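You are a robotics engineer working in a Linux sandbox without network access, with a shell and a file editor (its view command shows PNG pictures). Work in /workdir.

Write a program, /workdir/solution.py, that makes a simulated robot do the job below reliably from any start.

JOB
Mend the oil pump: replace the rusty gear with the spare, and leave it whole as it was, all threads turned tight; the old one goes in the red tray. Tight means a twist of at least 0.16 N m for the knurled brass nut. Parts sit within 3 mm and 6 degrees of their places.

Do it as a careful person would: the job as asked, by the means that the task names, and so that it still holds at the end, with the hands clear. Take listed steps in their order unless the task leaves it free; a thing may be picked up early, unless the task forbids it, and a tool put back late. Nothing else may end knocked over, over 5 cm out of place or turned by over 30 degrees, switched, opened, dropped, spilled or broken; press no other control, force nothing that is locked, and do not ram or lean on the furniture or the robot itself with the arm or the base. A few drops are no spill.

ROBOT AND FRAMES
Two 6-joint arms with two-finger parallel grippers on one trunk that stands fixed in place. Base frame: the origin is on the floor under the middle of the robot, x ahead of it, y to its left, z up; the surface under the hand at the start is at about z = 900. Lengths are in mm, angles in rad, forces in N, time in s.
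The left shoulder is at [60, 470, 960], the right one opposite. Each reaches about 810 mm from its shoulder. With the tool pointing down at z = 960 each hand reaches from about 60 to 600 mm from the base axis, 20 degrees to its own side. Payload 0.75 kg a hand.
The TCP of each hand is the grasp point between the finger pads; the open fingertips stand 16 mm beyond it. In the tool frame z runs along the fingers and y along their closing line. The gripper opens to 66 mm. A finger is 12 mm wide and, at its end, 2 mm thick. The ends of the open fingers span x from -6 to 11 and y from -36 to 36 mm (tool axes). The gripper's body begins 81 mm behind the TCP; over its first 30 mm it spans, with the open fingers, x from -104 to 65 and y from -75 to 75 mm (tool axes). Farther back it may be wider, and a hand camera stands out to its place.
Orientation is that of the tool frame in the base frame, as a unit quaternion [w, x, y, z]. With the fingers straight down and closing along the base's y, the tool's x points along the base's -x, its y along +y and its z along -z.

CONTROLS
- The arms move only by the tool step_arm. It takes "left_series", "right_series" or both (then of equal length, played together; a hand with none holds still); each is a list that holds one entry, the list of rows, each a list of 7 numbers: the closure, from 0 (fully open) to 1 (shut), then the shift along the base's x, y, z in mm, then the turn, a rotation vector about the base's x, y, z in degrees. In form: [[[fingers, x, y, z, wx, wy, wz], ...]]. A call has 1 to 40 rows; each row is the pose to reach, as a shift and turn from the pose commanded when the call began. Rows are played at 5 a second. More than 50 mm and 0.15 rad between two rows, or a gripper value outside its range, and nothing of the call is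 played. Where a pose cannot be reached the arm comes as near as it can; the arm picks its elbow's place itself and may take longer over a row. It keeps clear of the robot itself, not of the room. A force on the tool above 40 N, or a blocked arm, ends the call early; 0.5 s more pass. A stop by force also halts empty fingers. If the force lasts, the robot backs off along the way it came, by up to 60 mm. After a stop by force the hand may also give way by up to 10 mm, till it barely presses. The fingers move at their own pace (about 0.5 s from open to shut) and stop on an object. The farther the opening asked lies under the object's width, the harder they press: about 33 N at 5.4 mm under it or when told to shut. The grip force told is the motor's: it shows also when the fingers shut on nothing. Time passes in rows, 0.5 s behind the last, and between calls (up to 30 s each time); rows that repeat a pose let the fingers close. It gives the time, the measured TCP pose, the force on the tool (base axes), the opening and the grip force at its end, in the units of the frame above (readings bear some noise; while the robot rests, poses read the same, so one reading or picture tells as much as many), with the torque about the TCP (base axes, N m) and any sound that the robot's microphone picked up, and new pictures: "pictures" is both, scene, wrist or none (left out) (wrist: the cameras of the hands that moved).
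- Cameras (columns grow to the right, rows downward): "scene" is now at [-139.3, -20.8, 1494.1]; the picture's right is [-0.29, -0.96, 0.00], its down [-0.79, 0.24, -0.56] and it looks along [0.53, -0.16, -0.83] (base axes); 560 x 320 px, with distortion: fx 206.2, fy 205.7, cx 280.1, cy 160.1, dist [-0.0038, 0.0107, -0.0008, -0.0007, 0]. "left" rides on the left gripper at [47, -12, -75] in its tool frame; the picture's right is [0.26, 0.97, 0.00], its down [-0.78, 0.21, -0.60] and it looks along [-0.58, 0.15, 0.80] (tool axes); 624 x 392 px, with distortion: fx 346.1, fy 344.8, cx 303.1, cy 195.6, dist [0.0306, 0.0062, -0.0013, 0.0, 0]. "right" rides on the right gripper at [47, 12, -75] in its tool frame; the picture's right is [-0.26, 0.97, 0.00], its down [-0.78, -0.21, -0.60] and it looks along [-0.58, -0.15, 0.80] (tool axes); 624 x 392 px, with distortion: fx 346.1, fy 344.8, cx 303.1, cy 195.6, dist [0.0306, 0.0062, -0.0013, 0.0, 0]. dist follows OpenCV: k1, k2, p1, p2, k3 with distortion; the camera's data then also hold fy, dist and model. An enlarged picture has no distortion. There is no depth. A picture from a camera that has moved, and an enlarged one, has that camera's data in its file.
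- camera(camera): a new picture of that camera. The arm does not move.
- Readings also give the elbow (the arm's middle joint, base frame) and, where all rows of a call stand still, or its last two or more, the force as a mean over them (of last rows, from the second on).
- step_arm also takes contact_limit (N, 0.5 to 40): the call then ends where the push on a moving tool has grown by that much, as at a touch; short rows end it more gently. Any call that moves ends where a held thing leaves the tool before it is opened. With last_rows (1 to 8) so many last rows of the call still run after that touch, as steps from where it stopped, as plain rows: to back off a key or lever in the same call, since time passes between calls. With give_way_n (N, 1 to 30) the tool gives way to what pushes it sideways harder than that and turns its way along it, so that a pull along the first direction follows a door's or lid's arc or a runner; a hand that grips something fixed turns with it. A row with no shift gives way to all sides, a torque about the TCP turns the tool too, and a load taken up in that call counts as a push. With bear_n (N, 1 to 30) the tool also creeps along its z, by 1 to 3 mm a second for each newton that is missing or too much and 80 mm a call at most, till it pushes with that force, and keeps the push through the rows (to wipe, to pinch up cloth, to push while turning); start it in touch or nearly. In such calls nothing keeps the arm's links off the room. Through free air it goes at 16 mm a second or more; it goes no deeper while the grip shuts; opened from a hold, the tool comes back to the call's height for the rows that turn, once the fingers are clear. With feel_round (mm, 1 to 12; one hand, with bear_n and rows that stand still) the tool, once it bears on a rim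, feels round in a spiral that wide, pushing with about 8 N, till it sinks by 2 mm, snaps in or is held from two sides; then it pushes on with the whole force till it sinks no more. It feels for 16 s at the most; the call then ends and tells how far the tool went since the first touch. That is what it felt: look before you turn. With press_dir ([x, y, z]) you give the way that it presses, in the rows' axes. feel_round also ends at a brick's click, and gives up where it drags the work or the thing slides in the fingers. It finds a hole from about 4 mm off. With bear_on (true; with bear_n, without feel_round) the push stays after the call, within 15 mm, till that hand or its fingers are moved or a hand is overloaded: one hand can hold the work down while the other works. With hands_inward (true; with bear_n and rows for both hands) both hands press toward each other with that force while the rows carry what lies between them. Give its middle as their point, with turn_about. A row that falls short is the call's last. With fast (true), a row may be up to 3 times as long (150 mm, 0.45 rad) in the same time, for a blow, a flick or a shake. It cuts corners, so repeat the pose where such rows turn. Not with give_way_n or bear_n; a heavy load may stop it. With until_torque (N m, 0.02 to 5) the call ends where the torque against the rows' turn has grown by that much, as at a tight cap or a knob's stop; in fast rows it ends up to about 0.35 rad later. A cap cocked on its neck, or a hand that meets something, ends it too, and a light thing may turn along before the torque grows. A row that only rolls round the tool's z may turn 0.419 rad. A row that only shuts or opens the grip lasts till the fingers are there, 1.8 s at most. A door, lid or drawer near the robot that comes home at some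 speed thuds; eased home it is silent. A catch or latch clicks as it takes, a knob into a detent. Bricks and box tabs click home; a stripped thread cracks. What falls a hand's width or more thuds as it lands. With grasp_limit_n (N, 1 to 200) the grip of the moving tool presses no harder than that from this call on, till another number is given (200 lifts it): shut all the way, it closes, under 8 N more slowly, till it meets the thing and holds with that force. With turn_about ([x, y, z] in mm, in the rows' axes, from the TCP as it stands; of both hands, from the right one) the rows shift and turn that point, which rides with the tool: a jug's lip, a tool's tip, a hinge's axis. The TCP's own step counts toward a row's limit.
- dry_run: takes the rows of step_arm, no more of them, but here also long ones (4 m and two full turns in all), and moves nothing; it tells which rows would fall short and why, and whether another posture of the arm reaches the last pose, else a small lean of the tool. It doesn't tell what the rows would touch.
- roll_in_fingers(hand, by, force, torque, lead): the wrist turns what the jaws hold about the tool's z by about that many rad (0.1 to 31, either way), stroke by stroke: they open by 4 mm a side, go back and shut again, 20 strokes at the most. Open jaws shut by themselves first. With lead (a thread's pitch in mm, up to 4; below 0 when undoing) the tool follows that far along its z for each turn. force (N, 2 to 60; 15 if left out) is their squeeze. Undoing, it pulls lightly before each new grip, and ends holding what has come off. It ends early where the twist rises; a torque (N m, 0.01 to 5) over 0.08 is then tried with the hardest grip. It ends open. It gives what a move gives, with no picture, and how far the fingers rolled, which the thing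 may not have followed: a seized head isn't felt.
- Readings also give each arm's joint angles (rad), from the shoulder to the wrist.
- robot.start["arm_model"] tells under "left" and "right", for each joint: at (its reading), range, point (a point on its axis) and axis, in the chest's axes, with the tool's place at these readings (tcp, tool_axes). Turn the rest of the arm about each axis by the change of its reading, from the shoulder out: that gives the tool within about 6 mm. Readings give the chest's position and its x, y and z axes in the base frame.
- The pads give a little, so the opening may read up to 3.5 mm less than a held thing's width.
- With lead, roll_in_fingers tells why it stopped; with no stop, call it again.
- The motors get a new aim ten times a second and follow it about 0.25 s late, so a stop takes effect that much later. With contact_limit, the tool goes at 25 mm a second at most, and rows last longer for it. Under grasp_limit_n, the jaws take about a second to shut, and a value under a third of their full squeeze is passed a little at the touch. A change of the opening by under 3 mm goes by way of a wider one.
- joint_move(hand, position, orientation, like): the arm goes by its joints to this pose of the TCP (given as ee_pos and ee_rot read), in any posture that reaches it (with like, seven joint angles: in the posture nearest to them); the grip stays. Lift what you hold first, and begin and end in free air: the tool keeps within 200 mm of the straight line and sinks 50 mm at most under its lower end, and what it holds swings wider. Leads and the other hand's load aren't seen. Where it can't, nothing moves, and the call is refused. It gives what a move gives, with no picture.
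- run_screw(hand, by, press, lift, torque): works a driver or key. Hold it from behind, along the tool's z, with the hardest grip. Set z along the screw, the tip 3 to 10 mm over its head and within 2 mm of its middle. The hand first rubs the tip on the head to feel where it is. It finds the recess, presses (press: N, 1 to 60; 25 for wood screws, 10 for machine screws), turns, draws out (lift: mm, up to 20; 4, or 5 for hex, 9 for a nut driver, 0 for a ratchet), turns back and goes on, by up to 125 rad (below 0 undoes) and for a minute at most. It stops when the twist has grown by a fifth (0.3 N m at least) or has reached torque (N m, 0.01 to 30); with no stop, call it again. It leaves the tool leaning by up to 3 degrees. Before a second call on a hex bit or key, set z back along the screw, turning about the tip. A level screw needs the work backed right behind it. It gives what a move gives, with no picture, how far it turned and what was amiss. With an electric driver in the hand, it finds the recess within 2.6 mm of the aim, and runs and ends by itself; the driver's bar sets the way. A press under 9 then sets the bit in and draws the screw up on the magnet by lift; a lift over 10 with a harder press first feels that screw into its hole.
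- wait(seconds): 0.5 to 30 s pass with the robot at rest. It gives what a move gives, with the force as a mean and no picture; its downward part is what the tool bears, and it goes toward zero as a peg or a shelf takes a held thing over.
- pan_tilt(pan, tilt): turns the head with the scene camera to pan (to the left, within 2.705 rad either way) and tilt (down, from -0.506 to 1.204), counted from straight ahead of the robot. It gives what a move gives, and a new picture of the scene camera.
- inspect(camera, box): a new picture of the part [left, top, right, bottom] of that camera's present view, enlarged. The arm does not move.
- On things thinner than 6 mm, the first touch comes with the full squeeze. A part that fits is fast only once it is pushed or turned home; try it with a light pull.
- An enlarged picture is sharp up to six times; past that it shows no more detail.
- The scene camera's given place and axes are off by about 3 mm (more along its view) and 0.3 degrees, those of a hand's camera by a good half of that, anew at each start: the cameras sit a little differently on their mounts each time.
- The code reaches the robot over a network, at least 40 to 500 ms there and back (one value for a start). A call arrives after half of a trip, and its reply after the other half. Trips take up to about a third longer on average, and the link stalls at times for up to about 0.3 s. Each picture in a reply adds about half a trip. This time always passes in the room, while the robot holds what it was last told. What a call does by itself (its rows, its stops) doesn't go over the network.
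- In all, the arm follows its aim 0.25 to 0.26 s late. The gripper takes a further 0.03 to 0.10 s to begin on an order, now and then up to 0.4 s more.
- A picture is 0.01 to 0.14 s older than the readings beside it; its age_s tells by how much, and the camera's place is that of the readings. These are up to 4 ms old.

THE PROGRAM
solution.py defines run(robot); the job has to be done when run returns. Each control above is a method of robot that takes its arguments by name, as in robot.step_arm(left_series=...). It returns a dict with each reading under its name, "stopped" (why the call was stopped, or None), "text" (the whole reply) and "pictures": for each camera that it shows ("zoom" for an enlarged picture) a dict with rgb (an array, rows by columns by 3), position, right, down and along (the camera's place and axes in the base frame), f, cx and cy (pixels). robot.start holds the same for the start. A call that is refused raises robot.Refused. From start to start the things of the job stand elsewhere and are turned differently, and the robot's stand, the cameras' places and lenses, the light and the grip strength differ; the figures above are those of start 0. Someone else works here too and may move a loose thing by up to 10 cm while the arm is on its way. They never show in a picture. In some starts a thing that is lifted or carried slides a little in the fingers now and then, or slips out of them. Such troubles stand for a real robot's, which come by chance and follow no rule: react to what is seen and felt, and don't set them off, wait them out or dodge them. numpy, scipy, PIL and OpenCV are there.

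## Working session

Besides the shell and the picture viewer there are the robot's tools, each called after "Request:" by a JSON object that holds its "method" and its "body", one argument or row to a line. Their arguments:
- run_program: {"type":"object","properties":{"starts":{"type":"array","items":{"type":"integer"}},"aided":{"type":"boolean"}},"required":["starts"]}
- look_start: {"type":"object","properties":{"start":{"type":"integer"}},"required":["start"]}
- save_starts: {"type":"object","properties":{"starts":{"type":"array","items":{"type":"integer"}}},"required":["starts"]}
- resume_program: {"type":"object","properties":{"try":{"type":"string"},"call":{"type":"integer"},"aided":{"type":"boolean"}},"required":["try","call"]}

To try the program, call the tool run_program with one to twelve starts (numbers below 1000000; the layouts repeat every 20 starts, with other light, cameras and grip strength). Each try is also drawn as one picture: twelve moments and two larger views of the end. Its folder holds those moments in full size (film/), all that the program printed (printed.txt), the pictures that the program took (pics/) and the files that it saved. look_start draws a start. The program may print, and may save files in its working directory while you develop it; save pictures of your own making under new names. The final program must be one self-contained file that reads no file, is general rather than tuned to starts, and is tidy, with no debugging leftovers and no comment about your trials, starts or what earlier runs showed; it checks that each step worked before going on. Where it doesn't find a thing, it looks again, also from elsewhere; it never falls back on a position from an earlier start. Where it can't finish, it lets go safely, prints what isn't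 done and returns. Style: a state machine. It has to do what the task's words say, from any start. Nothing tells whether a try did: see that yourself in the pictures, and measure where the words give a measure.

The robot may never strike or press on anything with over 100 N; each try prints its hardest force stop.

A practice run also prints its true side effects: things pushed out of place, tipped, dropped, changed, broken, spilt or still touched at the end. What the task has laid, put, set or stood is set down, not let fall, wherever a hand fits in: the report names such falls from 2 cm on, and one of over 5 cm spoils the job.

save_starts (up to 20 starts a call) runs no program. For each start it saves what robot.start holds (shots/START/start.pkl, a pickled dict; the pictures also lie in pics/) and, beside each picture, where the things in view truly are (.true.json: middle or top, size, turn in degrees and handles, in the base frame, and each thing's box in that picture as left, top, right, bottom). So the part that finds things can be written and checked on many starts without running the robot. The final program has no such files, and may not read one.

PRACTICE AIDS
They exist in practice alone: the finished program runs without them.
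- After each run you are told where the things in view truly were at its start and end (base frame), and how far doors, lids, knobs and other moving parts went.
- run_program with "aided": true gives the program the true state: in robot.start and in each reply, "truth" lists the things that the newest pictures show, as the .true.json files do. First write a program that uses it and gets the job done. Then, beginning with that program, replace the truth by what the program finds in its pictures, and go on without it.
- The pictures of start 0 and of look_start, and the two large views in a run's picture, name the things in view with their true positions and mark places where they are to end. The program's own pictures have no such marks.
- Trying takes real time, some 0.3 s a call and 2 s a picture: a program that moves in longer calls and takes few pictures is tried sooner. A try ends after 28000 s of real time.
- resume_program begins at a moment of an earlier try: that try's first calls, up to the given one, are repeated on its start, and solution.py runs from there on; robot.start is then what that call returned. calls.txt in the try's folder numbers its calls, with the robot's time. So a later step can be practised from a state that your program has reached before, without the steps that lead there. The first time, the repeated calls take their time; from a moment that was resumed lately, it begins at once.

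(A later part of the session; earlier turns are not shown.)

Request:
{"method": "run_program", "body": {
  "starts": [41,42,43,44,46,47,48,49,51,52,53,56],
  "aided": true
}}

```text
start 41: the program ran to its end; ended at 2070 s after 1280 calls; force stops 0; side effects: none; picture: runs/020_start41/film.png
truly, at the start (base frame, mm): oil pump body middle [463.0, -118.0, 932.0], turned -102.0 degrees; splined driving gear middle [467.0, -100.0, 952.0], turned -102.0 degrees; spare middle [434.0, 172.0, 922.0], turned -100.0 degrees; pump cover middle [463.0, -118.0, 957.0], turned -102.0 degrees; knurled brass nut middle [439.0, -60.0, 962.0], turned -102.0 degrees; knurled brass nut middle [509.0, -74.0, 962.0], turned -102.0 degrees; knurled brass nut middle [417.0, -161.0, 962.0], turned -102.0 degrees; knurled brass nut middle [488.0, -176.0, 962.0], turned -102.0 degrees; red tray top [618.0, 168.0, 904.0], turned -73.0 degrees; spare part block middle [422.0, 92.0, 909.0], turned -76.0 degrees; steel tongs middle [465.0, -936.0, 908.0], turned -90.0 degrees; red tray middle [618.0, 168.0, 915.0], turned -73.0 degrees; pliers handle middle [591.0, -63.0, 906.0], turned to -0.0 degrees (shut 0.0, open 14.0); leaflet middle [588.0, -462.0, 1033.0], turned -88.0 degrees
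truly, at the end (base frame, mm): oil pump body middle [463.0, -118.0, 932.0], turned -102.0 degrees; splined driving gear middle [467.0, -100.0, 952.0], turned -102.0 degrees; spare middle [459.0, -136.0, 941.0], turned 123.0 degrees; pump cover middle [464.0, -118.0, 957.0], turned -102.0 degrees; knurled brass nut middle [439.0, -60.0, 962.0], turned -48.0 degrees; knurled brass nut middle [509.0, -74.0, 962.0], turned -103.0 degrees; knurled brass nut middle [417.0, -162.0, 962.0], turned -159.0 degrees; knurled brass nut middle [488.0, -176.0, 962.0], turned 21.0 degrees; rusty gear middle [609.0, 179.0, 928.0], turned -29.0 degrees; red tray top [618.0, 168.0, 904.0], turned -73.0 degrees; inspection cover middle [450.0, 460.0, 904.0], turned -90.0 degrees; leaflet middle [588.0, -462.0, 1033.0], turned -88.0 degrees
truly, parts that move: pliers handle turns from 0 (shut) to 14 (open) degrees: -0 at the start, -0 to -0 on the way, -0 at the end; spanners drawer slides from 0 (shut) to 400 (open) mm: 0 at the start, 0 to 0 on the way, 0 at the end; bearings drawer slides from 0 (shut) to 400 (open) mm: 0 at the start, 0 to 0 on the way, 0 at the end
[1280] The pump is mended and the rusty gear is in the red tray.

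start 42: the program ran to its end; ended at 2027 s after 1078 calls; force stops 0; side effects: none; picture: runs/020_start42/film.png
truly, at the start (base frame, mm): oil pump body middle [421.0, -118.0, 932.0], turned -86.0 degrees; splined driving gear middle [420.0, -100.0, 952.0], turned -86.0 degrees; spare middle [361.0, 205.0, 924.0], turned -103.0 degrees; pump cover middle [421.0, -118.0, 957.0], turned -86.0 degrees; knurled brass nut middle [382.0, -69.0, 962.0], turned -86.0 degrees; knurled brass nut middle [454.0, -64.0, 962.0], turned -86.0 degrees; knurled brass nut middle [388.0, -173.0, 962.0], turned -86.0 degrees; knurled brass nut middle [460.0, -168.0, 962.0], turned -86.0 degrees; red tray top [580.0, 150.0, 904.0], turned -108.0 degrees; spare part block middle [353.0, 107.0, 909.0], turned -85.0 degrees; pliers handle middle [541.0, -62.0, 906.0], turned to -0.0 degrees (shut 0.0, open 14.0); circlip pliers middle [571.0, -81.0, 905.0], turned -90.0 degrees; red tray middle [580.0, 150.0, 915.0], turned -108.0 degrees; leaflet middle [550.0, -447.0, 1033.0], turned -92.0 degrees; neutral switch middle [639.0, -146.0, 910.0], turned -135.0 degrees; breather middle [642.0, -167.0, 907.0], turned 37.0 degrees
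truly, at the end (base frame, mm): oil pump body middle [421.0, -119.0, 932.0], turned -86.0 degrees; splined driving gear middle [419.0, -101.0, 952.0], turned -86.0 degrees; pump cover middle [420.0, -119.0, 957.0], turned -86.0 degrees; knurled brass nut middle [381.0, -69.0, 962.0], turned -165.0 degrees; knurled brass nut middle [453.0, -64.0, 962.0], turned -37.0 degrees; knurled brass nut middle [388.0, -173.0, 962.0], turned -100.0 degrees; knurled brass nut middle [460.0, -168.0, 962.0], turned 24.0 degrees; rusty gear middle [586.0, 169.0, 928.0], turned -33.0 degrees; red tray top [580.0, 150.0, 904.0], turned -108.0 degrees; inspection cover middle [400.0, 460.0, 904.0], turned -90.0 degrees; leaflet middle [550.0, -447.0, 1033.0], turned -92.0 degrees; soak pan middle [615.0, 385.0, 925.0], turned -90.0 degrees; spare part block middle [353.0, 107.0, 909.0], turned -85.0 degrees; gauge lifter middle [680.0, 541.0, 1011.0], slid to -0.0 (shut 0.0, open 20.0)
truly, parts that move: pliers handle turns from 0 (shut) to 14 (open) degrees: -0 at the start, -0 to -0 on the way, -0 at the end; gauge lifter slides from 0 (shut) to 20 (open) mm: -0 at the start, -0 to -0 on the way, -0 at the end; spanners drawer slides from 0 (shut) to 400 (open) mm: 0 at the start, 0 to 0 on the way, 0 at the end; hosed input shaft turns from 0 (shut) to 360 (open) degrees: -0 at the start, -0 to -0 on the way, -0 at the end
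[360] LIFT_COVER: test release
[361] the cover slipped out of the fingers
[430] SCRAP_GEAR: test release
[432] the rusty gear slipped out of the fingers
[765] FIT_NUT: the nut 3 is not where it was
[1078] The pump is mended and the rusty gear is in the red tray.

start 43: the program ran to its end; ended at 1730 s after 938 calls; force stops 0; side effects: none; picture: runs/020_start43/film.png
truly, at the start (base frame, mm): oil pump body middle [362.0, -137.0, 932.0], turned -112.0 degrees; splined driving gear middle [369.0, -120.0, 952.0], turned -112.0 degrees; spare middle [396.0, 144.0, 924.0], turned -142.0 degrees; pump cover middle [362.0, -137.0, 957.0], turned -112.0 degrees; knurled brass nut middle [348.0, -75.0, 962.0], turned -112.0 degrees; knurled brass nut middle [415.0, -102.0, 962.0], turned -112.0 degrees; knurled brass nut middle [309.0, -171.0, 962.0], turned -112.0 degrees; knurled brass nut middle [375.0, -199.0, 962.0], turned -112.0 degrees; red tray top [510.0, 83.0, 904.0], turned -92.0 degrees; gauge needle middle [602.0, 517.0, 1063.0], turned to -0.0 degrees (shut 0.0, open 270.0); inspection cover middle [350.0, 410.0, 904.0], turned -90.0 degrees; gauge lifter middle [630.0, 491.0, 1011.0], slid to -0.0 (shut 0.0, open 20.0); soak pan middle [565.0, 335.0, 925.0], turned -90.0 degrees; dial gauge middle [645.0, 510.0, 1005.0], turned -90.0 degrees; pliers handle middle [491.0, -112.0, 906.0], turned to -0.0 degrees (shut 0.0, open 14.0); circlip pliers middle [521.0, -131.0, 905.0], turned -90.0 degrees
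truly, at the end (base frame, mm): oil pump body middle [362.0, -137.0, 932.0], turned -112.0 degrees; splined driving gear middle [368.0, -120.0, 952.0], turned -113.0 degrees; pump cover middle [362.0, -137.0, 957.0], turned -113.0 degrees; knurled brass nut middle [348.0, -75.0, 962.0], turned -22.0 degrees; knurled brass nut middle [415.0, -102.0, 962.0], turned 97.0 degrees; knurled brass nut middle [309.0, -172.0, 962.0], turned 136.0 degrees; knurled brass nut middle [375.0, -199.0, 962.0], turned -136.0 degrees; rusty gear middle [508.0, 102.0, 928.0], turned -48.0 degrees; red tray top [510.0, 83.0, 904.0], turned -92.0 degrees; inspection cover middle [350.0, 410.0, 904.0], turned -90.0 degrees; leaflet middle [490.0, -523.0, 1033.0], turned -94.0 degrees; gauge lifter middle [630.0, 491.0, 1011.0], slid to -0.0 (shut 0.0, open 20.0); soak pan middle [565.0, 335.0, 925.0], turned -90.0 degrees; dial gauge middle [645.0, 510.0, 1005.0], turned -90.0 degrees
truly, parts that move: gauge needle turns from 0 (shut) to 270 (open) degrees: -0 at the start, -0 to -0 on the way, -0 at the end; gauge lifter slides from 0 (shut) to 20 (open) mm: -0 at the start, -0 to -0 on the way, -0 at the end; pliers handle turns from 0 (shut) to 14 (open) degrees: -0 at the start, -0 to -0 on the way, -0 at the end; bolted input shaft turns from 0 (shut) to 360 (open) degrees: 0 at the start, 0 to 0 on the way, 0 at the end; spanners drawer slides from 0 (shut) to 400 (open) mm: 0 at the start, 0 to 0 on the way, 0 at the end; hosed input shaft turns from 0 (shut) to 360 (open) degrees: -0 at the start, -0 to -0 on the way, -0 at the end
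[438] FIT_COVER: test release
[439] the cover slipped out of the fingers
[736] FIT_NUT: test release
[737] the nut 4 slipped out of the fingers
[938] The pump is mended and the rusty gear is in the red tray.

start 44: the program ran to its end; ended at 1419 s after 846 calls; force stops 0; side effects: none; picture: runs/020_start44/film.png
truly, at the start (base frame, mm): oil pump body middle [370.0, -130.0, 932.0], turned -89.0 degrees; splined driving gear middle [369.0, -112.0, 952.0], turned -89.0 degrees; spare middle [332.0, 94.0, 924.0], turned -134.0 degrees; pump cover middle [370.0, -130.0, 957.0], turned -89.0 degrees; knurled brass nut middle [333.0, -78.0, 962.0], turned -89.0 degrees; knurled brass nut middle [405.0, -77.0, 962.0], turned -89.0 degrees; knurled brass nut middle [335.0, -182.0, 962.0], turned -89.0 degrees; knurled brass nut middle [407.0, -181.0, 962.0], turned -89.0 degrees; red tray top [548.0, 217.0, 904.0], turned -82.0 degrees; spare part block middle [372.0, 232.0, 909.0], turned -94.0 degrees; leaflet middle [569.0, -342.0, 1033.0], turned -90.0 degrees; pliers handle middle [542.0, 37.0, 906.0], turned to -0.0 degrees (shut 0.0, open 14.0); circlip pliers middle [571.0, 19.0, 905.0], turned -90.0 degrees; red tray middle [548.0, 217.0, 915.0], turned -82.0 degrees; cap nut middle [643.0, -102.0, 904.0], turned -90.0 degrees; washer middle [640.0, -88.0, 901.0], turned -90.0 degrees
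truly, at the end (base frame, mm): oil pump body middle [370.0, -130.0, 932.0], turned -89.0 degrees; splined driving gear middle [369.0, -112.0, 952.0], turned -89.0 degrees; pump cover middle [369.0, -130.0, 957.0], turned -89.0 degrees; knurled brass nut middle [333.0, -78.0, 962.0], turned 21.0 degrees; knurled brass nut middle [405.0, -77.0, 962.0], turned -21.0 degrees; knurled brass nut middle [335.0, -182.0, 962.0], turned 122.0 degrees; knurled brass nut middle [407.0, -181.0, 962.0], turned -72.0 degrees; rusty gear middle [546.0, 233.0, 928.0], turned -150.0 degrees; red tray top [548.0, 217.0, 904.0], turned -82.0 degrees; inspection cover middle [400.0, 560.0, 904.0], turned -90.0 degrees; spare part block middle [372.0, 232.0, 909.0], turned -94.0 degrees; leaflet middle [569.0, -342.0, 1033.0], turned -90.0 degrees; soak pan middle [615.0, 485.0, 925.0], turned -90.0 degrees; red tray middle [548.0, 217.0, 915.0], turned -82.0 degrees
truly, parts that move: pliers handle turns from 0 (shut) to 14 (open) degrees: -0 at the start, -0 to -0 on the way, -0 at the end; spanners drawer slides from 0 (shut) to 400 (open) mm: 0 at the start, 0 to 0 on the way, 0 at the end; bearings drawer slides from 0 (shut) to 400 (open) mm: 0 at the start, 0 to 0 on the way, 0 at the end
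[302] SCRAP_GEAR: test release
[303] the rusty gear slipped out of the fingers
[414] FIT_COVER: the right arm stopped: stopped in row 8 (right hand): the held thing left the tool; the commanded pose is now the measured one
[415] the cover slipped out of the fingers
[685] FIT_NUT: the nut 4 is not where it was
[846] The pump is mended and the rusty gear is in the red tray.

start 46: the program ran to its end; ended at 2825 s after 1761 calls; force stops 0; side effects: none; picture: runs/020_start46/film.png
truly, at the start (base frame, mm): oil pump body middle [389.0, -52.0, 932.0], turned -100.0 degrees; splined driving gear middle [392.0, -34.0, 952.0], turned -100.0 degrees; spare middle [405.0, 281.0, 924.0], turned 151.0 degrees; pump cover middle [389.0, -52.0, 957.0], turned -100.0 degrees; knurled brass nut middle [362.0, 5.0, 962.0], turned -100.0 degrees; knurled brass nut middle [433.0, -7.0, 962.0], turned -100.0 degrees; knurled brass nut middle [344.0, -97.0, 962.0], turned -100.0 degrees; knurled brass nut middle [415.0, -110.0, 962.0], turned -100.0 degrees; red tray top [546.0, 160.0, 904.0], turned -85.0 degrees; spare part block middle [361.0, 139.0, 909.0], turned -85.0 degrees; pliers handle middle [541.0, -13.0, 906.0], turned to -0.0 degrees (shut 0.0, open 14.0); red tray middle [546.0, 160.0, 915.0], turned -85.0 degrees; circlip pliers middle [571.0, -31.0, 905.0], turned -90.0 degrees; neutral switch middle [639.0, -97.0, 910.0], turned -135.0 degrees; breather middle [642.0, -117.0, 907.0], turned 37.0 degrees; washer middle [640.0, -138.0, 901.0], turned -90.0 degrees
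truly, at the end (base frame, mm): oil pump body middle [388.0, -52.0, 932.0], turned -100.0 degrees; splined driving gear middle [391.0, -35.0, 952.0], turned -100.0 degrees; pump cover middle [388.0, -53.0, 957.0], turned -100.0 degrees; knurled brass nut middle [385.0, 230.0, 910.0], turned 30.0 degrees; knurled brass nut middle [433.0, -7.0, 962.0], turned -75.0 degrees; knurled brass nut middle [344.0, -98.0, 962.0], turned 167.0 degrees; knurled brass nut middle [415.0, -110.0, 962.0], turned -80.0 degrees; rusty gear middle [555.0, 172.0, 925.0], turned 61.0 degrees; red tray top [546.0, 160.0, 904.0], turned -85.0 degrees; inspection cover middle [400.0, 510.0, 904.0], turned -90.0 degrees; leaflet middle [555.0, -426.0, 1033.0], turned -90.0 degrees; spare part block middle [360.0, 139.0, 909.0], turned -85.0 degrees; soak pan middle [615.0, 435.0, 925.0], turned -90.0 degrees
truly, parts that move: pliers handle turns from 0 (shut) to 14 (open) degrees: -0 at the start, -0 to -0 on the way, -0 at the end; gauge needle turns from 0 (shut) to 270 (open) degrees: -0 at the start, -0 to -0 on the way, -0 at the end; spanners drawer slides from 0 (shut) to 400 (open) mm: 0 at the start, 0 to 0 on the way, 0 at the end
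[125] UNDO_NUT: test release
[126] the nut 1 slipped out of the fingers
[563] SCRAP_GEAR: the right hand cannot set the rusty gear down there
[593] SCRAP_GEAR: the right arm stopped: stopped in row 9 (right hand): the held thing left the tool; the commanded pose is now the measured one
[594] the rusty gear slipped out of the fingers
[617] SCRAP_GEAR: test release
[619] the rusty gear slipped out of the fingers
[766] FIT_COVER: the right arm stopped: stopped in row 11 (right hand): the held thing left the tool; the commanded pose is now the measured one
[767] the cover slipped out of the fingers
[919] FIT_NUT: the left hand finds no grasp on the nut 1
[986] FIT_NUT: the left hand finds no grasp on the nut 1
[1069] FIT_NUT: the left arm stopped: stopped in row 5 (left hand): the held thing left the tool; the commanded pose is now the measured one
[1071] the nut 1 slipped out of the fingers
[1084] FIT_NUT: the left hand finds no grasp on the nut 1
[1149] FIT_NUT: the left hand finds no grasp on the nut 1
[1218] FIT_NUT: the left hand finds no grasp on the nut 1
[1761] Not done: FIT_NUT nut 1

start 47: the program ran to its end; ended at 3630 s after 2175 calls; force stops 0; side effects: none; picture: runs/020_start47/film.png
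truly, at the start (base frame, mm): oil pump body middle [453.0, -101.0, 932.0], turned -72.0 degrees; splined driving gear middle [447.0, -84.0, 952.0], turned -72.0 degrees; spare middle [472.0, 196.0, 924.0], turned 172.0 degrees; pump cover middle [453.0, -101.0, 957.0], turned -72.0 degrees; knurled brass nut middle [402.0, -63.0, 962.0], turned -72.0 degrees; knurled brass nut middle [471.0, -41.0, 962.0], turned -72.0 degrees; knurled brass nut middle [435.0, -162.0, 962.0], turned -72.0 degrees; knurled brass nut middle [503.0, -139.0, 962.0], turned -72.0 degrees; red tray top [636.0, 142.0, 904.0], turned -102.0 degrees; spare part block middle [449.0, 82.0, 909.0], turned -96.0 degrees; steel tongs middle [466.0, -936.0, 908.0], turned -90.0 degrees; leaflet middle [592.0, -472.0, 1033.0], turned -92.0 degrees; pliers handle middle [591.0, -62.0, 906.0], turned to -0.0 degrees (shut 0.0, open 14.0); red tray middle [636.0, 142.0, 915.0], turned -102.0 degrees
truly, at the end (base frame, mm): oil pump body middle [452.0, -102.0, 932.0], turned -73.0 degrees; splined driving gear middle [447.0, -85.0, 952.0], turned -73.0 degrees; spare middle [457.0, -119.0, 941.0], turned 152.0 degrees; pump cover middle [451.0, -103.0, 957.0], turned -73.0 degrees; knurled brass nut middle [403.0, -63.0, 962.0], turned -171.0 degrees; knurled brass nut middle [472.0, -42.0, 962.0], turned -40.0 degrees; knurled brass nut middle [433.0, -162.0, 962.0], turned 150.0 degrees; knurled brass nut middle [502.0, -142.0, 962.0], turned -12.0 degrees; rusty gear middle [635.0, 158.0, 928.0], turned -61.0 degrees; red tray top [637.0, 142.0, 904.0], turned -102.0 degrees; inspection cover middle [450.0, 460.0, 904.0], turned -90.0 degrees; leaflet middle [592.0, -472.0, 1033.0], turned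 -92.0 degrees
truly, parts that move: pliers handle turns from 0 (shut) to 14 (open) degrees: -0 at the start, -0 to -0 on the way, -0 at the end; spanners drawer slides from 0 (shut) to 400 (open) mm: 0 at the start, 0 to 0 on the way, 0 at the end; hosed input shaft turns from 0 (shut) to 360 (open) degrees: -0 at the start, -0 to -0 on the way, -0 at the end
[1674] TIGHTEN: the nut 4 does not get tight
[2111] TIGHTEN: the nut 4 does not get tight
[2144] TIGHTEN: the right arm stopped: stopped in row 2 (right hand): the held thing left the tool; the commanded pose is now the measured one
[2175] The pump is mended and the rusty gear is in the red tray.

start 48: the program ran to its end; ended at 1743 s after 1103 calls; force stops 1, the hardest at 45 N; side effects: none; picture: runs/020_start48/film.png
truly, at the start (base frame, mm): oil pump body middle [338.0, -126.0, 932.0], turned -102.0 degrees; splined driving gear middle [341.0, -108.0, 952.0], turned -102.0 degrees; spare middle [464.0, -27.0, 924.0], turned 174.0 degrees; pump cover middle [338.0, -126.0, 957.0], turned -102.0 degrees; knurled brass nut middle [313.0, -68.0, 962.0], turned -102.0 degrees; knurled brass nut middle [383.0, -82.0, 962.0], turned -102.0 degrees; knurled brass nut middle [292.0, -170.0, 962.0], turned -102.0 degrees; knurled brass nut middle [363.0, -184.0, 962.0], turned -102.0 degrees; red tray top [508.0, 110.0, 904.0], turned -63.0 degrees; spare part block middle [345.0, 94.0, 909.0], turned -110.0 degrees; red tray middle [508.0, 110.0, 915.0], turned -63.0 degrees; pliers handle middle [491.0, -112.0, 906.0], turned to -0.0 degrees (shut 0.0, open 14.0); circlip pliers middle [521.0, -131.0, 905.0], turned -90.0 degrees; neutral switch middle [589.0, -196.0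, 910.0], turned -135.0 degrees; breather middle [592.0, -217.0, 907.0], turned 37.0 degrees; washer middle [590.0, -238.0, 901.0], turned -90.0 degrees
truly, at the end (base frame, mm): oil pump body middle [338.0, -125.0, 932.0], turned -102.0 degrees; splined driving gear middle [342.0, -107.0, 952.0], turned -110.0 degrees; pump cover middle [338.0, -125.0, 957.0], turned -102.0 degrees; knurled brass nut middle [314.0, -67.0, 962.0], turned -23.0 degrees; knurled brass nut middle [396.0, -293.0, 910.0], turned -66.0 degrees; knurled brass nut middle [292.0, -168.0, 962.0], turned 153.0 degrees; knurled brass nut middle [363.0, -183.0, 962.0], turned -86.0 degrees; rusty gear middle [494.0, 120.0, 928.0], turned -43.0 degrees; red tray top [508.0, 109.0, 904.0], turned -63.0 degrees; inspection cover middle [350.0, 410.0, 904.0], turned -90.0 degrees; leaflet middle [517.0, -565.0, 1033.0], turned -88.0 degrees; gauge lifter middle [630.0, 491.0, 1011.0], slid to -0.0 (shut 0.0, open 20.0); soak pan middle [565.0, 335.0, 925.0], turned -90.0 degrees; dial gauge middle [645.0, 510.0, 1005.0], turned -90.0 degrees
truly, parts that move: pliers handle turns from 0 (shut) to 14 (open) degrees: -0 at the start, -0 to -0 on the way, -0 at the end; gauge lifter slides from 0 (shut) to 20 (open) mm: -0 at the start, -0 to -0 on the way, -0 at the end; spanners drawer slides from 0 (shut) to 400 (open) mm: 0 at the start, 0 to 0 on the way, 0 at the end
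[270] LIFT_COVER: test release
[649] FIT_NUT: test release
[650] the nut 4 slipped out of the fingers
[839] FIT_NUT: the nut 4 has not taken the thread
[884] FIT_NUT: the fingers shut to 14 mm on the nut 4
[948] FIT_NUT: the fingers shut to 0 mm on the nut 4
[970] FIT_NUT: the fingers shut to 13 mm on the nut 4
[975] FIT_NUT: the right hand finds no grasp on the nut 4
[1001] TIGHTEN: the fingers shut to 0 mm on the nut 1
[1026] TIGHTEN: the fingers shut to 0 mm on the nut 1
[1040] TIGHTEN: the right arm stopped: stopped in row 8 (right hand): the force on the tool passed its limit at 45 N (the readings are from after the stop); the commanded pose is now the measured one
[1103] Not done: FIT_NUT nut 4

start 49: the program ran to its end; ended at 2014 s after 1150 calls; force stops 0; side effects: none; picture: runs/020_start49/film.png
truly, at the start (base frame, mm): oil pump body middle [455.0, -123.0, 932.0], turned -86.0 degrees; splined driving gear middle [454.0, -105.0, 952.0], turned -86.0 degrees; spare middle [357.0, 44.0, 924.0], turned 114.0 degrees; pump cover middle [455.0, -123.0, 957.0], turned -86.0 degrees; knurled brass nut middle [416.0, -73.0, 962.0], turned -86.0 degrees; knurled brass nut middle [487.0, -68.0, 962.0], turned -86.0 degrees; knurled brass nut middle [422.0, -177.0, 962.0], turned -86.0 degrees; knurled brass nut middle [494.0, -172.0, 962.0], turned -86.0 degrees; red tray top [601.0, 124.0, 904.0], turned -81.0 degrees; inspection cover middle [450.0, 410.0, 904.0], turned -90.0 degrees; gauge lifter middle [730.0, 491.0, 1011.0], slid to -0.0 (shut 0.0, open 20.0); spare part block middle [453.0, 46.0, 909.0], turned -92.0 degrees; soak pan middle [665.0, 335.0, 925.0], turned -90.0 degrees; pliers handle middle [591.0, -113.0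, 906.0], turned to -0.0 degrees (shut 0.0, open 14.0); dial gauge middle [745.0, 510.0, 1005.0], turned -90.0 degrees; circlip pliers middle [621.0, -131.0, 905.0], turned -90.0 degrees
truly, at the end (base frame, mm): oil pump body middle [455.0, -123.0, 932.0], turned -86.0 degrees; splined driving gear middle [454.0, -104.0, 952.0], turned -86.0 degrees; spare middle [456.0, -140.0, 941.0], turned 109.0 degrees; pump cover middle [455.0, -122.0, 957.0], turned -86.0 degrees; knurled brass nut middle [415.0, -73.0, 962.0], turned 77.0 degrees; knurled brass nut middle [487.0, -68.0, 962.0], turned -92.0 degrees; knurled brass nut middle [422.0, -177.0, 962.0], turned -136.0 degrees; knurled brass nut middle [494.0, -172.0, 962.0], turned -69.0 degrees; rusty gear middle [604.0, 136.0, 928.0], turned -56.0 degrees; red tray top [601.0, 124.0, 904.0], turned -81.0 degrees; inspection cover middle [450.0, 410.0, 904.0], turned -90.0 degrees; leaflet middle [605.0, -497.0, 1033.0], turned -91.0 degrees
truly, parts that move: gauge lifter slides from 0 (shut) to 20 (open) mm: -0 at the start, -0 to -0 on the way, -0 at the end; pliers handle turns from 0 (shut) to 14 (open) degrees: -0 at the start, -0 to -0 on the way, -0 at the end; spanners drawer slides from 0 (shut) to 400 (open) mm: 0 at the start, 0 to 0 on the way, 0 at the end
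[136] UNDO_NUT: test release
[428] LIFT_COVER: test release
[429] the cover slipped out of the fingers
[1150] The pump is mended and the rusty gear is in the red tray.

start 51: the program ran to its end; ended at 2421 s after 1335 calls; force stops 0; side effects: none; picture: runs/020_start51/film.png
truly, at the start (base frame, mm): oil pump body middle [443.0, -92.0, 932.0], turned -81.0 degrees; splined driving gear middle [440.0, -75.0, 952.0], turned -81.0 degrees; spare middle [290.0, -131.0, 924.0], turned -157.0 degrees; pump cover middle [443.0, -92.0, 957.0], turned -81.0 degrees; knurled brass nut middle [399.0, -47.0, 962.0], turned -81.0 degrees; knurled brass nut middle [470.0, -35.0, 962.0], turned -81.0 degrees; knurled brass nut middle [415.0, -149.0, 962.0], turned -81.0 degrees; knurled brass nut middle [486.0, -138.0, 962.0], turned -81.0 degrees; red tray top [586.0, 160.0, 904.0], turned -62.0 degrees; spare part block middle [414.0, 129.0, 909.0], turned -98.0 degrees; leaflet middle [543.0, -439.0, 1033.0], turned -89.0 degrees; pliers handle middle [541.0, -62.0, 906.0], turned to -0.0 degrees (shut 0.0, open 14.0); red tray middle [586.0, 160.0, 915.0], turned -62.0 degrees; circlip pliers middle [571.0, -81.0, 905.0], turned -90.0 degrees; neutral switch middle [639.0, -146.0, 910.0], turned -135.0 degrees; washer middle [640.0, -188.0, 901.0], turned -90.0 degrees
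truly, at the end (base frame, mm): oil pump body middle [443.0, -93.0, 932.0], turned -81.0 degrees; splined driving gear middle [440.0, -75.0, 952.0], turned -81.0 degrees; pump cover middle [443.0, -92.0, 957.0], turned -81.0 degrees; knurled brass nut middle [399.0, -47.0, 962.0], turned -168.0 degrees; knurled brass nut middle [470.0, -36.0, 962.0], turned -81.0 degrees; knurled brass nut middle [415.0, -149.0, 962.0], turned -134.0 degrees; knurled brass nut middle [486.0, -138.0, 962.0], turned -30.0 degrees; rusty gear middle [586.0, 175.0, 928.0], turned 136.0 degrees; red tray top [586.0, 160.0, 904.0], turned -62.0 degrees; inspection cover middle [400.0, 460.0, 904.0], turned -90.0 degrees; leaflet middle [543.0, -439.0, 1033.0], turned -89.0 degrees; soak pan middle [615.0, 385.0, 925.0], turned -90.0 degrees; spare part block middle [414.0, 129.0, 909.0], turned -98.0 degrees; gauge lifter middle [680.0, 541.0, 1011.0], slid to -0.0 (shut 0.0, open 20.0)
truly, parts that move: pliers handle turns from 0 (shut) to 14 (open) degrees: -0 at the start, -0 to -0 on the way, -0 at the end; gauge lifter slides from 0 (shut) to 20 (open) mm: -0 at the start, -0 to -0 on the way, -0 at the end; bolted input shaft turns from 0 (shut) to 360 (open) degrees: 0 at the start, 0 to 0 on the way, 0 at the end; spanners drawer slides from 0 (shut) to 400 (open) mm: 0 at the start, 0 to 0 on the way, 0 at the end; hosed input shaft turns from 0 (shut) to 360 (open) degrees: -0 at the start, -0 to -0 on the way, -0 at the end
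[484] UNDO_NUT: test release
[569] SCRAP_GEAR: test release
[571] the rusty gear slipped out of the fingers
[920] FIT_NUT: the nut 3 has not taken the thread
[1335] The pump is mended and the rusty gear is in the red tray.

start 52: the program ran to its end; ended at 1738 s after 836 calls; force stops 0; side effects: none; picture: runs/020_start52/film.png
truly, at the start (base frame, mm): oil pump body middle [376.0, -130.0, 932.0], turned -83.0 degrees; splined driving gear middle [374.0, -112.0, 952.0], turned -83.0 degrees; spare middle [511.0, -37.0, 924.0], turned 48.0 degrees; pump cover middle [376.0, -130.0, 957.0], turned -83.0 degrees; knurled brass nut middle [334.0, -83.0, 962.0], turned -83.0 degrees; knurled brass nut middle [406.0, -74.0, 962.0], turned -83.0 degrees; knurled brass nut middle [346.0, -186.0, 962.0], turned -83.0 degrees; knurled brass nut middle [418.0, -178.0, 962.0], turned -83.0 degrees; red tray top [552.0, 113.0, 904.0], turned -89.0 degrees; spare part block middle [373.0, 129.0, 909.0], turned -75.0 degrees; pliers handle middle [541.0, -62.0, 906.0], turned to -0.0 degrees (shut 0.0, open 14.0); red tray middle [552.0, 113.0, 915.0], turned -89.0 degrees; circlip pliers middle [571.0, -81.0, 905.0], turned -90.0 degrees; neutral switch middle [639.0, -146.0, 910.0], turned -135.0 degrees; leaflet middle [553.0, -473.0, 1033.0], turned -92.0 degrees; breather middle [642.0, -167.0, 907.0], turned 37.0 degrees
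truly, at the end (base frame, mm): oil pump body middle [376.0, -130.0, 932.0], turned -83.0 degrees; splined driving gear middle [374.0, -113.0, 952.0], turned -84.0 degrees; spare middle [378.0, -148.0, 941.0], turned 52.0 degrees; pump cover middle [376.0, -131.0, 957.0], turned -84.0 degrees; knurled brass nut middle [334.0, -83.0, 962.0], turned -160.0 degrees; knurled brass nut middle [406.0, -74.0, 962.0], turned -8.0 degrees; knurled brass nut middle [346.0, -186.0, 962.0], turned -127.0 degrees; knurled brass nut middle [418.0, -178.0, 962.0], turned -83.0 degrees; rusty gear middle [544.0, 124.0, 928.0], turned -148.0 degrees; red tray top [552.0, 113.0, 904.0], turned -89.0 degrees; inspection cover middle [400.0, 460.0, 904.0], turned -90.0 degrees; leaflet middle [553.0, -473.0, 1033.0], turned -92.0 degrees; spare part block middle [373.0, 129.0, 909.0], turned -75.0 degrees; soak pan middle [615.0, 385.0, 925.0], turned -90.0 degrees; gauge lifter middle [680.0, 541.0, 1011.0], slid to -0.0 (shut 0.0, open 20.0)
truly, parts that move: pliers handle turns from 0 (shut) to 14 (open) degrees: -0 at the start, -0 to -0 on the way, -0 at the end; gauge lifter slides from 0 (shut) to 20 (open) mm: -0 at the start, -0 to -0 on the way, -0 at the end; spanners drawer slides from 0 (shut) to 400 (open) mm: 0 at the start, 0 to 0 on the way, 0 at the end; bearings drawer slides from 0 (shut) to 400 (open) mm: 0 at the start, 0 to 0 on the way, 0 at the end
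[186] UNDO_NUT: test release
[187] the nut 3 slipped out of the fingers
[358] FIT_GEAR: test release
[359] the spare slipped out of the fingers
[836] The pump is mended and the rusty gear is in the red tray.

start 53: the program ran to its end; ended at 2808 s after 1483 calls; force stops 0; side effects: none; picture: runs/020_start53/film.png
truly, at the start (base frame, mm): oil pump body middle [366.0, -34.0, 932.0], turned -88.0 degrees; splined driving gear middle [365.0, -16.0, 952.0], turned -88.0 degrees; spare middle [493.0, -27.0, 924.0], turned -179.0 degrees; pump cover middle [366.0, -34.0, 957.0], turned -88.0 degrees; knurled brass nut middle [328.0, 17.0, 962.0], turned -88.0 degrees; knurled brass nut middle [400.0, 19.0, 962.0], turned -88.0 degrees; knurled brass nut middle [331.0, -87.0, 962.0], turned -88.0 degrees; knurled brass nut middle [403.0, -85.0, 962.0], turned -88.0 degrees; red tray top [589.0, 249.0, 904.0], turned -114.0 degrees; spare part block middle [421.0, 203.0, 909.0], turned -61.0 degrees; pliers handle middle [541.0, 38.0, 906.0], turned to -0.0 degrees (shut 0.0, open 14.0); circlip pliers middle [571.0, 19.0, 905.0], turned -90.0 degrees; leaflet middle [556.0, -367.0, 1033.0], turned -90.0 degrees; red tray middle [589.0, 249.0, 915.0], turned -114.0 degrees; neutral switch middle [639.0, -46.0, 910.0], turned -135.0 degrees; washer middle [640.0, -88.0, 901.0], turned -90.0 degrees
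truly, at the end (base frame, mm): oil pump body middle [365.0, -34.0, 932.0], turned -88.0 degrees; splined driving gear middle [365.0, -16.0, 952.0], turned -89.0 degrees; pump cover middle [366.0, -34.0, 957.0], turned -88.0 degrees; knurled brass nut middle [327.0, 16.0, 962.0], turned -34.0 degrees; knurled brass nut middle [399.0, 19.0, 962.0], turned -76.0 degrees; knurled brass nut middle [331.0, -88.0, 962.0], turned -142.0 degrees; knurled brass nut middle [403.0, -85.0, 962.0], turned -89.0 degrees; rusty gear middle [592.0, 250.0, 928.0], turned -45.0 degrees; red tray top [596.0, 246.0, 904.0], turned -114.0 degrees; inspection cover middle [400.0, 560.0, 904.0], turned -90.0 degrees; leaflet middle [556.0, -367.0, 1033.0], turned -90.0 degrees; spare part block middle [421.0, 203.0, 909.0], turned -61.0 degrees; soak pan middle [615.0, 485.0, 925.0], turned -90.0 degrees; spanners drawer middle [460.0, -500.0, 740.0], slid to 0.0 (shut 0.0, open 400.0)
truly, parts that move: pliers handle turns from 0 (shut) to 14 (open) degrees: -0 at the start, -0 to -0 on the way, -0 at the end; spanners drawer slides from 0 (shut) to 400 (open) mm: 0 at the start, 0 to 0 on the way, 0 at the end; hosed input shaft turns from 0 (shut) to 360 (open) degrees: -0 at the start, -0 to -0 on the way, -0 at the end; bearings drawer slides from 0 (shut) to 400 (open) mm: 0 at the start, 0 to 0 on the way, 0 at the end
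[509] SCRAP_GEAR: test release
[511] the rusty gear slipped out of the fingers
[598] SCRAP_GEAR: the left hand cannot set the rusty gear down there
[725] FIT_COVER: test release
[810] FIT_NUT: the nut 1 has not taken the thread
[1483] The pump is mended and the rusty gear is in the red tray.

start 56: the program ran to its end; ended at 2267 s after 1138 calls; force stops 0; side effects: op worn on the floor; op worn was dropped, not set down; picture: runs/020_start56/film.png
truly, at the start (base frame, mm): oil pump body middle [416.0, -92.0, 932.0], turned -88.0 degrees; splined driving gear middle [415.0, -74.0, 952.0], turned -88.0 degrees; spare middle [487.0, 72.0, 924.0], turned 82.0 degrees; pump cover middle [416.0, -92.0, 957.0], turned -88.0 degrees; knurled brass nut middle [378.0, -42.0, 962.0], turned -88.0 degrees; knurled brass nut middle [450.0, -39.0, 962.0], turned -88.0 degrees; knurled brass nut middle [381.0, -146.0, 962.0], turned -88.0 degrees; knurled brass nut middle [453.0, -143.0, 962.0], turned -88.0 degrees; red tray top [593.0, 251.0, 904.0], turned -95.0 degrees; spare part block middle [413.0, 224.0, 909.0], turned -80.0 degrees; pliers handle middle [591.0, 38.0, 906.0], turned to -0.0 degrees (shut 0.0, open 14.0); red tray middle [593.0, 251.0, 915.0], turned -95.0 degrees; circlip pliers middle [621.0, 19.0, 905.0], turned -90.0 degrees
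truly, at the end (base frame, mm): oil pump body middle [416.0, -92.0, 932.0], turned -88.0 degrees; splined driving gear middle [415.0, -74.0, 952.0], turned -88.0 degrees; spare middle [416.0, -110.0, 941.0], turned 77.0 degrees; pump cover middle [416.0, -92.0, 957.0], turned -88.0 degrees; knurled brass nut middle [378.0, -42.0, 962.0], turned -162.0 degrees; knurled brass nut middle [450.0, -39.0, 962.0], turned -85.0 degrees; knurled brass nut middle [381.0, -146.0, 962.0], turned -129.0 degrees; knurled brass nut middle [453.0, -143.0, 962.0], turned -67.0 degrees; red tray top [593.0, 251.0, 904.0], turned -95.0 degrees; inspection cover middle [450.0, 560.0, 904.0], turned -90.0 degrees; spare part block middle [413.0, 224.0, 909.0], turned -80.0 degrees; leaflet middle [615.0, -378.0, 1033.0], turned -91.0 degrees
truly, parts that move: pliers handle turns from 0 (shut) to 14 (open) degrees: -0 at the start, -0 to -0 on the way, -0 at the end; spanners drawer slides from 0 (shut) to 400 (open) mm: 0 at the start, 0 to 0 on the way, 0 at the end; bearings drawer slides from 0 (shut) to 400 (open) mm: 0 at the start, 0 to 0 on the way, 0 at the end
[367] SCRAP_GEAR: the right arm stopped: stopped in row 13 (right hand): the held thing left the tool; the commanded pose is now the measured one
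[368] the rusty gear slipped out of the fingers
[409] FIND: the rusty gear is nowhere to be seen
[447] FIND: the rusty gear is nowhere to be seen
[465] FIT_GEAR: test release
[502] FIT_GEAR: the right arm stopped: stopped in row 8 (right hand): the held thing left the tool; the commanded pose is now the measured one
[503] the spare slipped out of the fingers
[564] FIT_COVER: the right arm stopped: stopped in row 15 (right hand): the held thing left the tool; the commanded pose is now the measured one
[565] the cover slipped out of the fingers
[581] FIT_COVER: test release
[582] the cover slipped out of the fingers
[1133] INSPECT: the rusty gear is not in the tray
[1138] Not done: SCRAP_GEAR rusty gear
```

```bash
cd /workdir; ls; wc -l src/*; ls runs | tail -30
```

```text
an1.py
an10.py
an2.py
an3.py
an4.py
an5.py
an6.py
an7.py
an8.py
an9.py
ba.py
build.py
crop.py
dev.py
e1.py
e2.py
e3.py
ex
f1.py
f2.py
f3.py
f4.py
f5.py
g1.py
g2.py
g3.py
kin.py
leaf.pkl
lg.sh
logw.py
low.py
mc.py
mc2.py
mock.py
mont.py
msum.py
pics
pm.py
res.py
rp.py
runs
shots
solution.py
src
src_old
src_v1
src_v2
src_v3
src_v4
src_v5
st1.py
st2.py
st3.py
st4.py
st5.py
st6.py
start0
sub.py
t1.py
t10.py
t11.py
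t12.py
t13.py
t14.py
t15.py
t16.py
t17.py
t18.py
t19.py
t2.py
t3.py
t4.py
t5.py
t6.py
t7.py
t8.py
t9.py
tab.py
truth.pkl
v
   132 src/a_geom.py
   346 src/b_vision.py
   189 src/c_parts.py
    51 src/d_kin.py
   223 src/e_arm.py
   208 src/f_bench.py
   535 src/g_hand.py
   388 src/h_job.py
  2072 total
018_start27
018_start29
018_start30
018_start35
018_start36
018_start37
019_start22
019_start28
019_start31
019_start32
019_start33
019_start34
019_start38
019_start39
019_start40
019_start45
019_start50
019_start55
020_start41
020_start42
020_start43
020_start44
020_start46
020_start47
020_start48
020_start49
020_start51
020_start52
020_start53
020_start56
```

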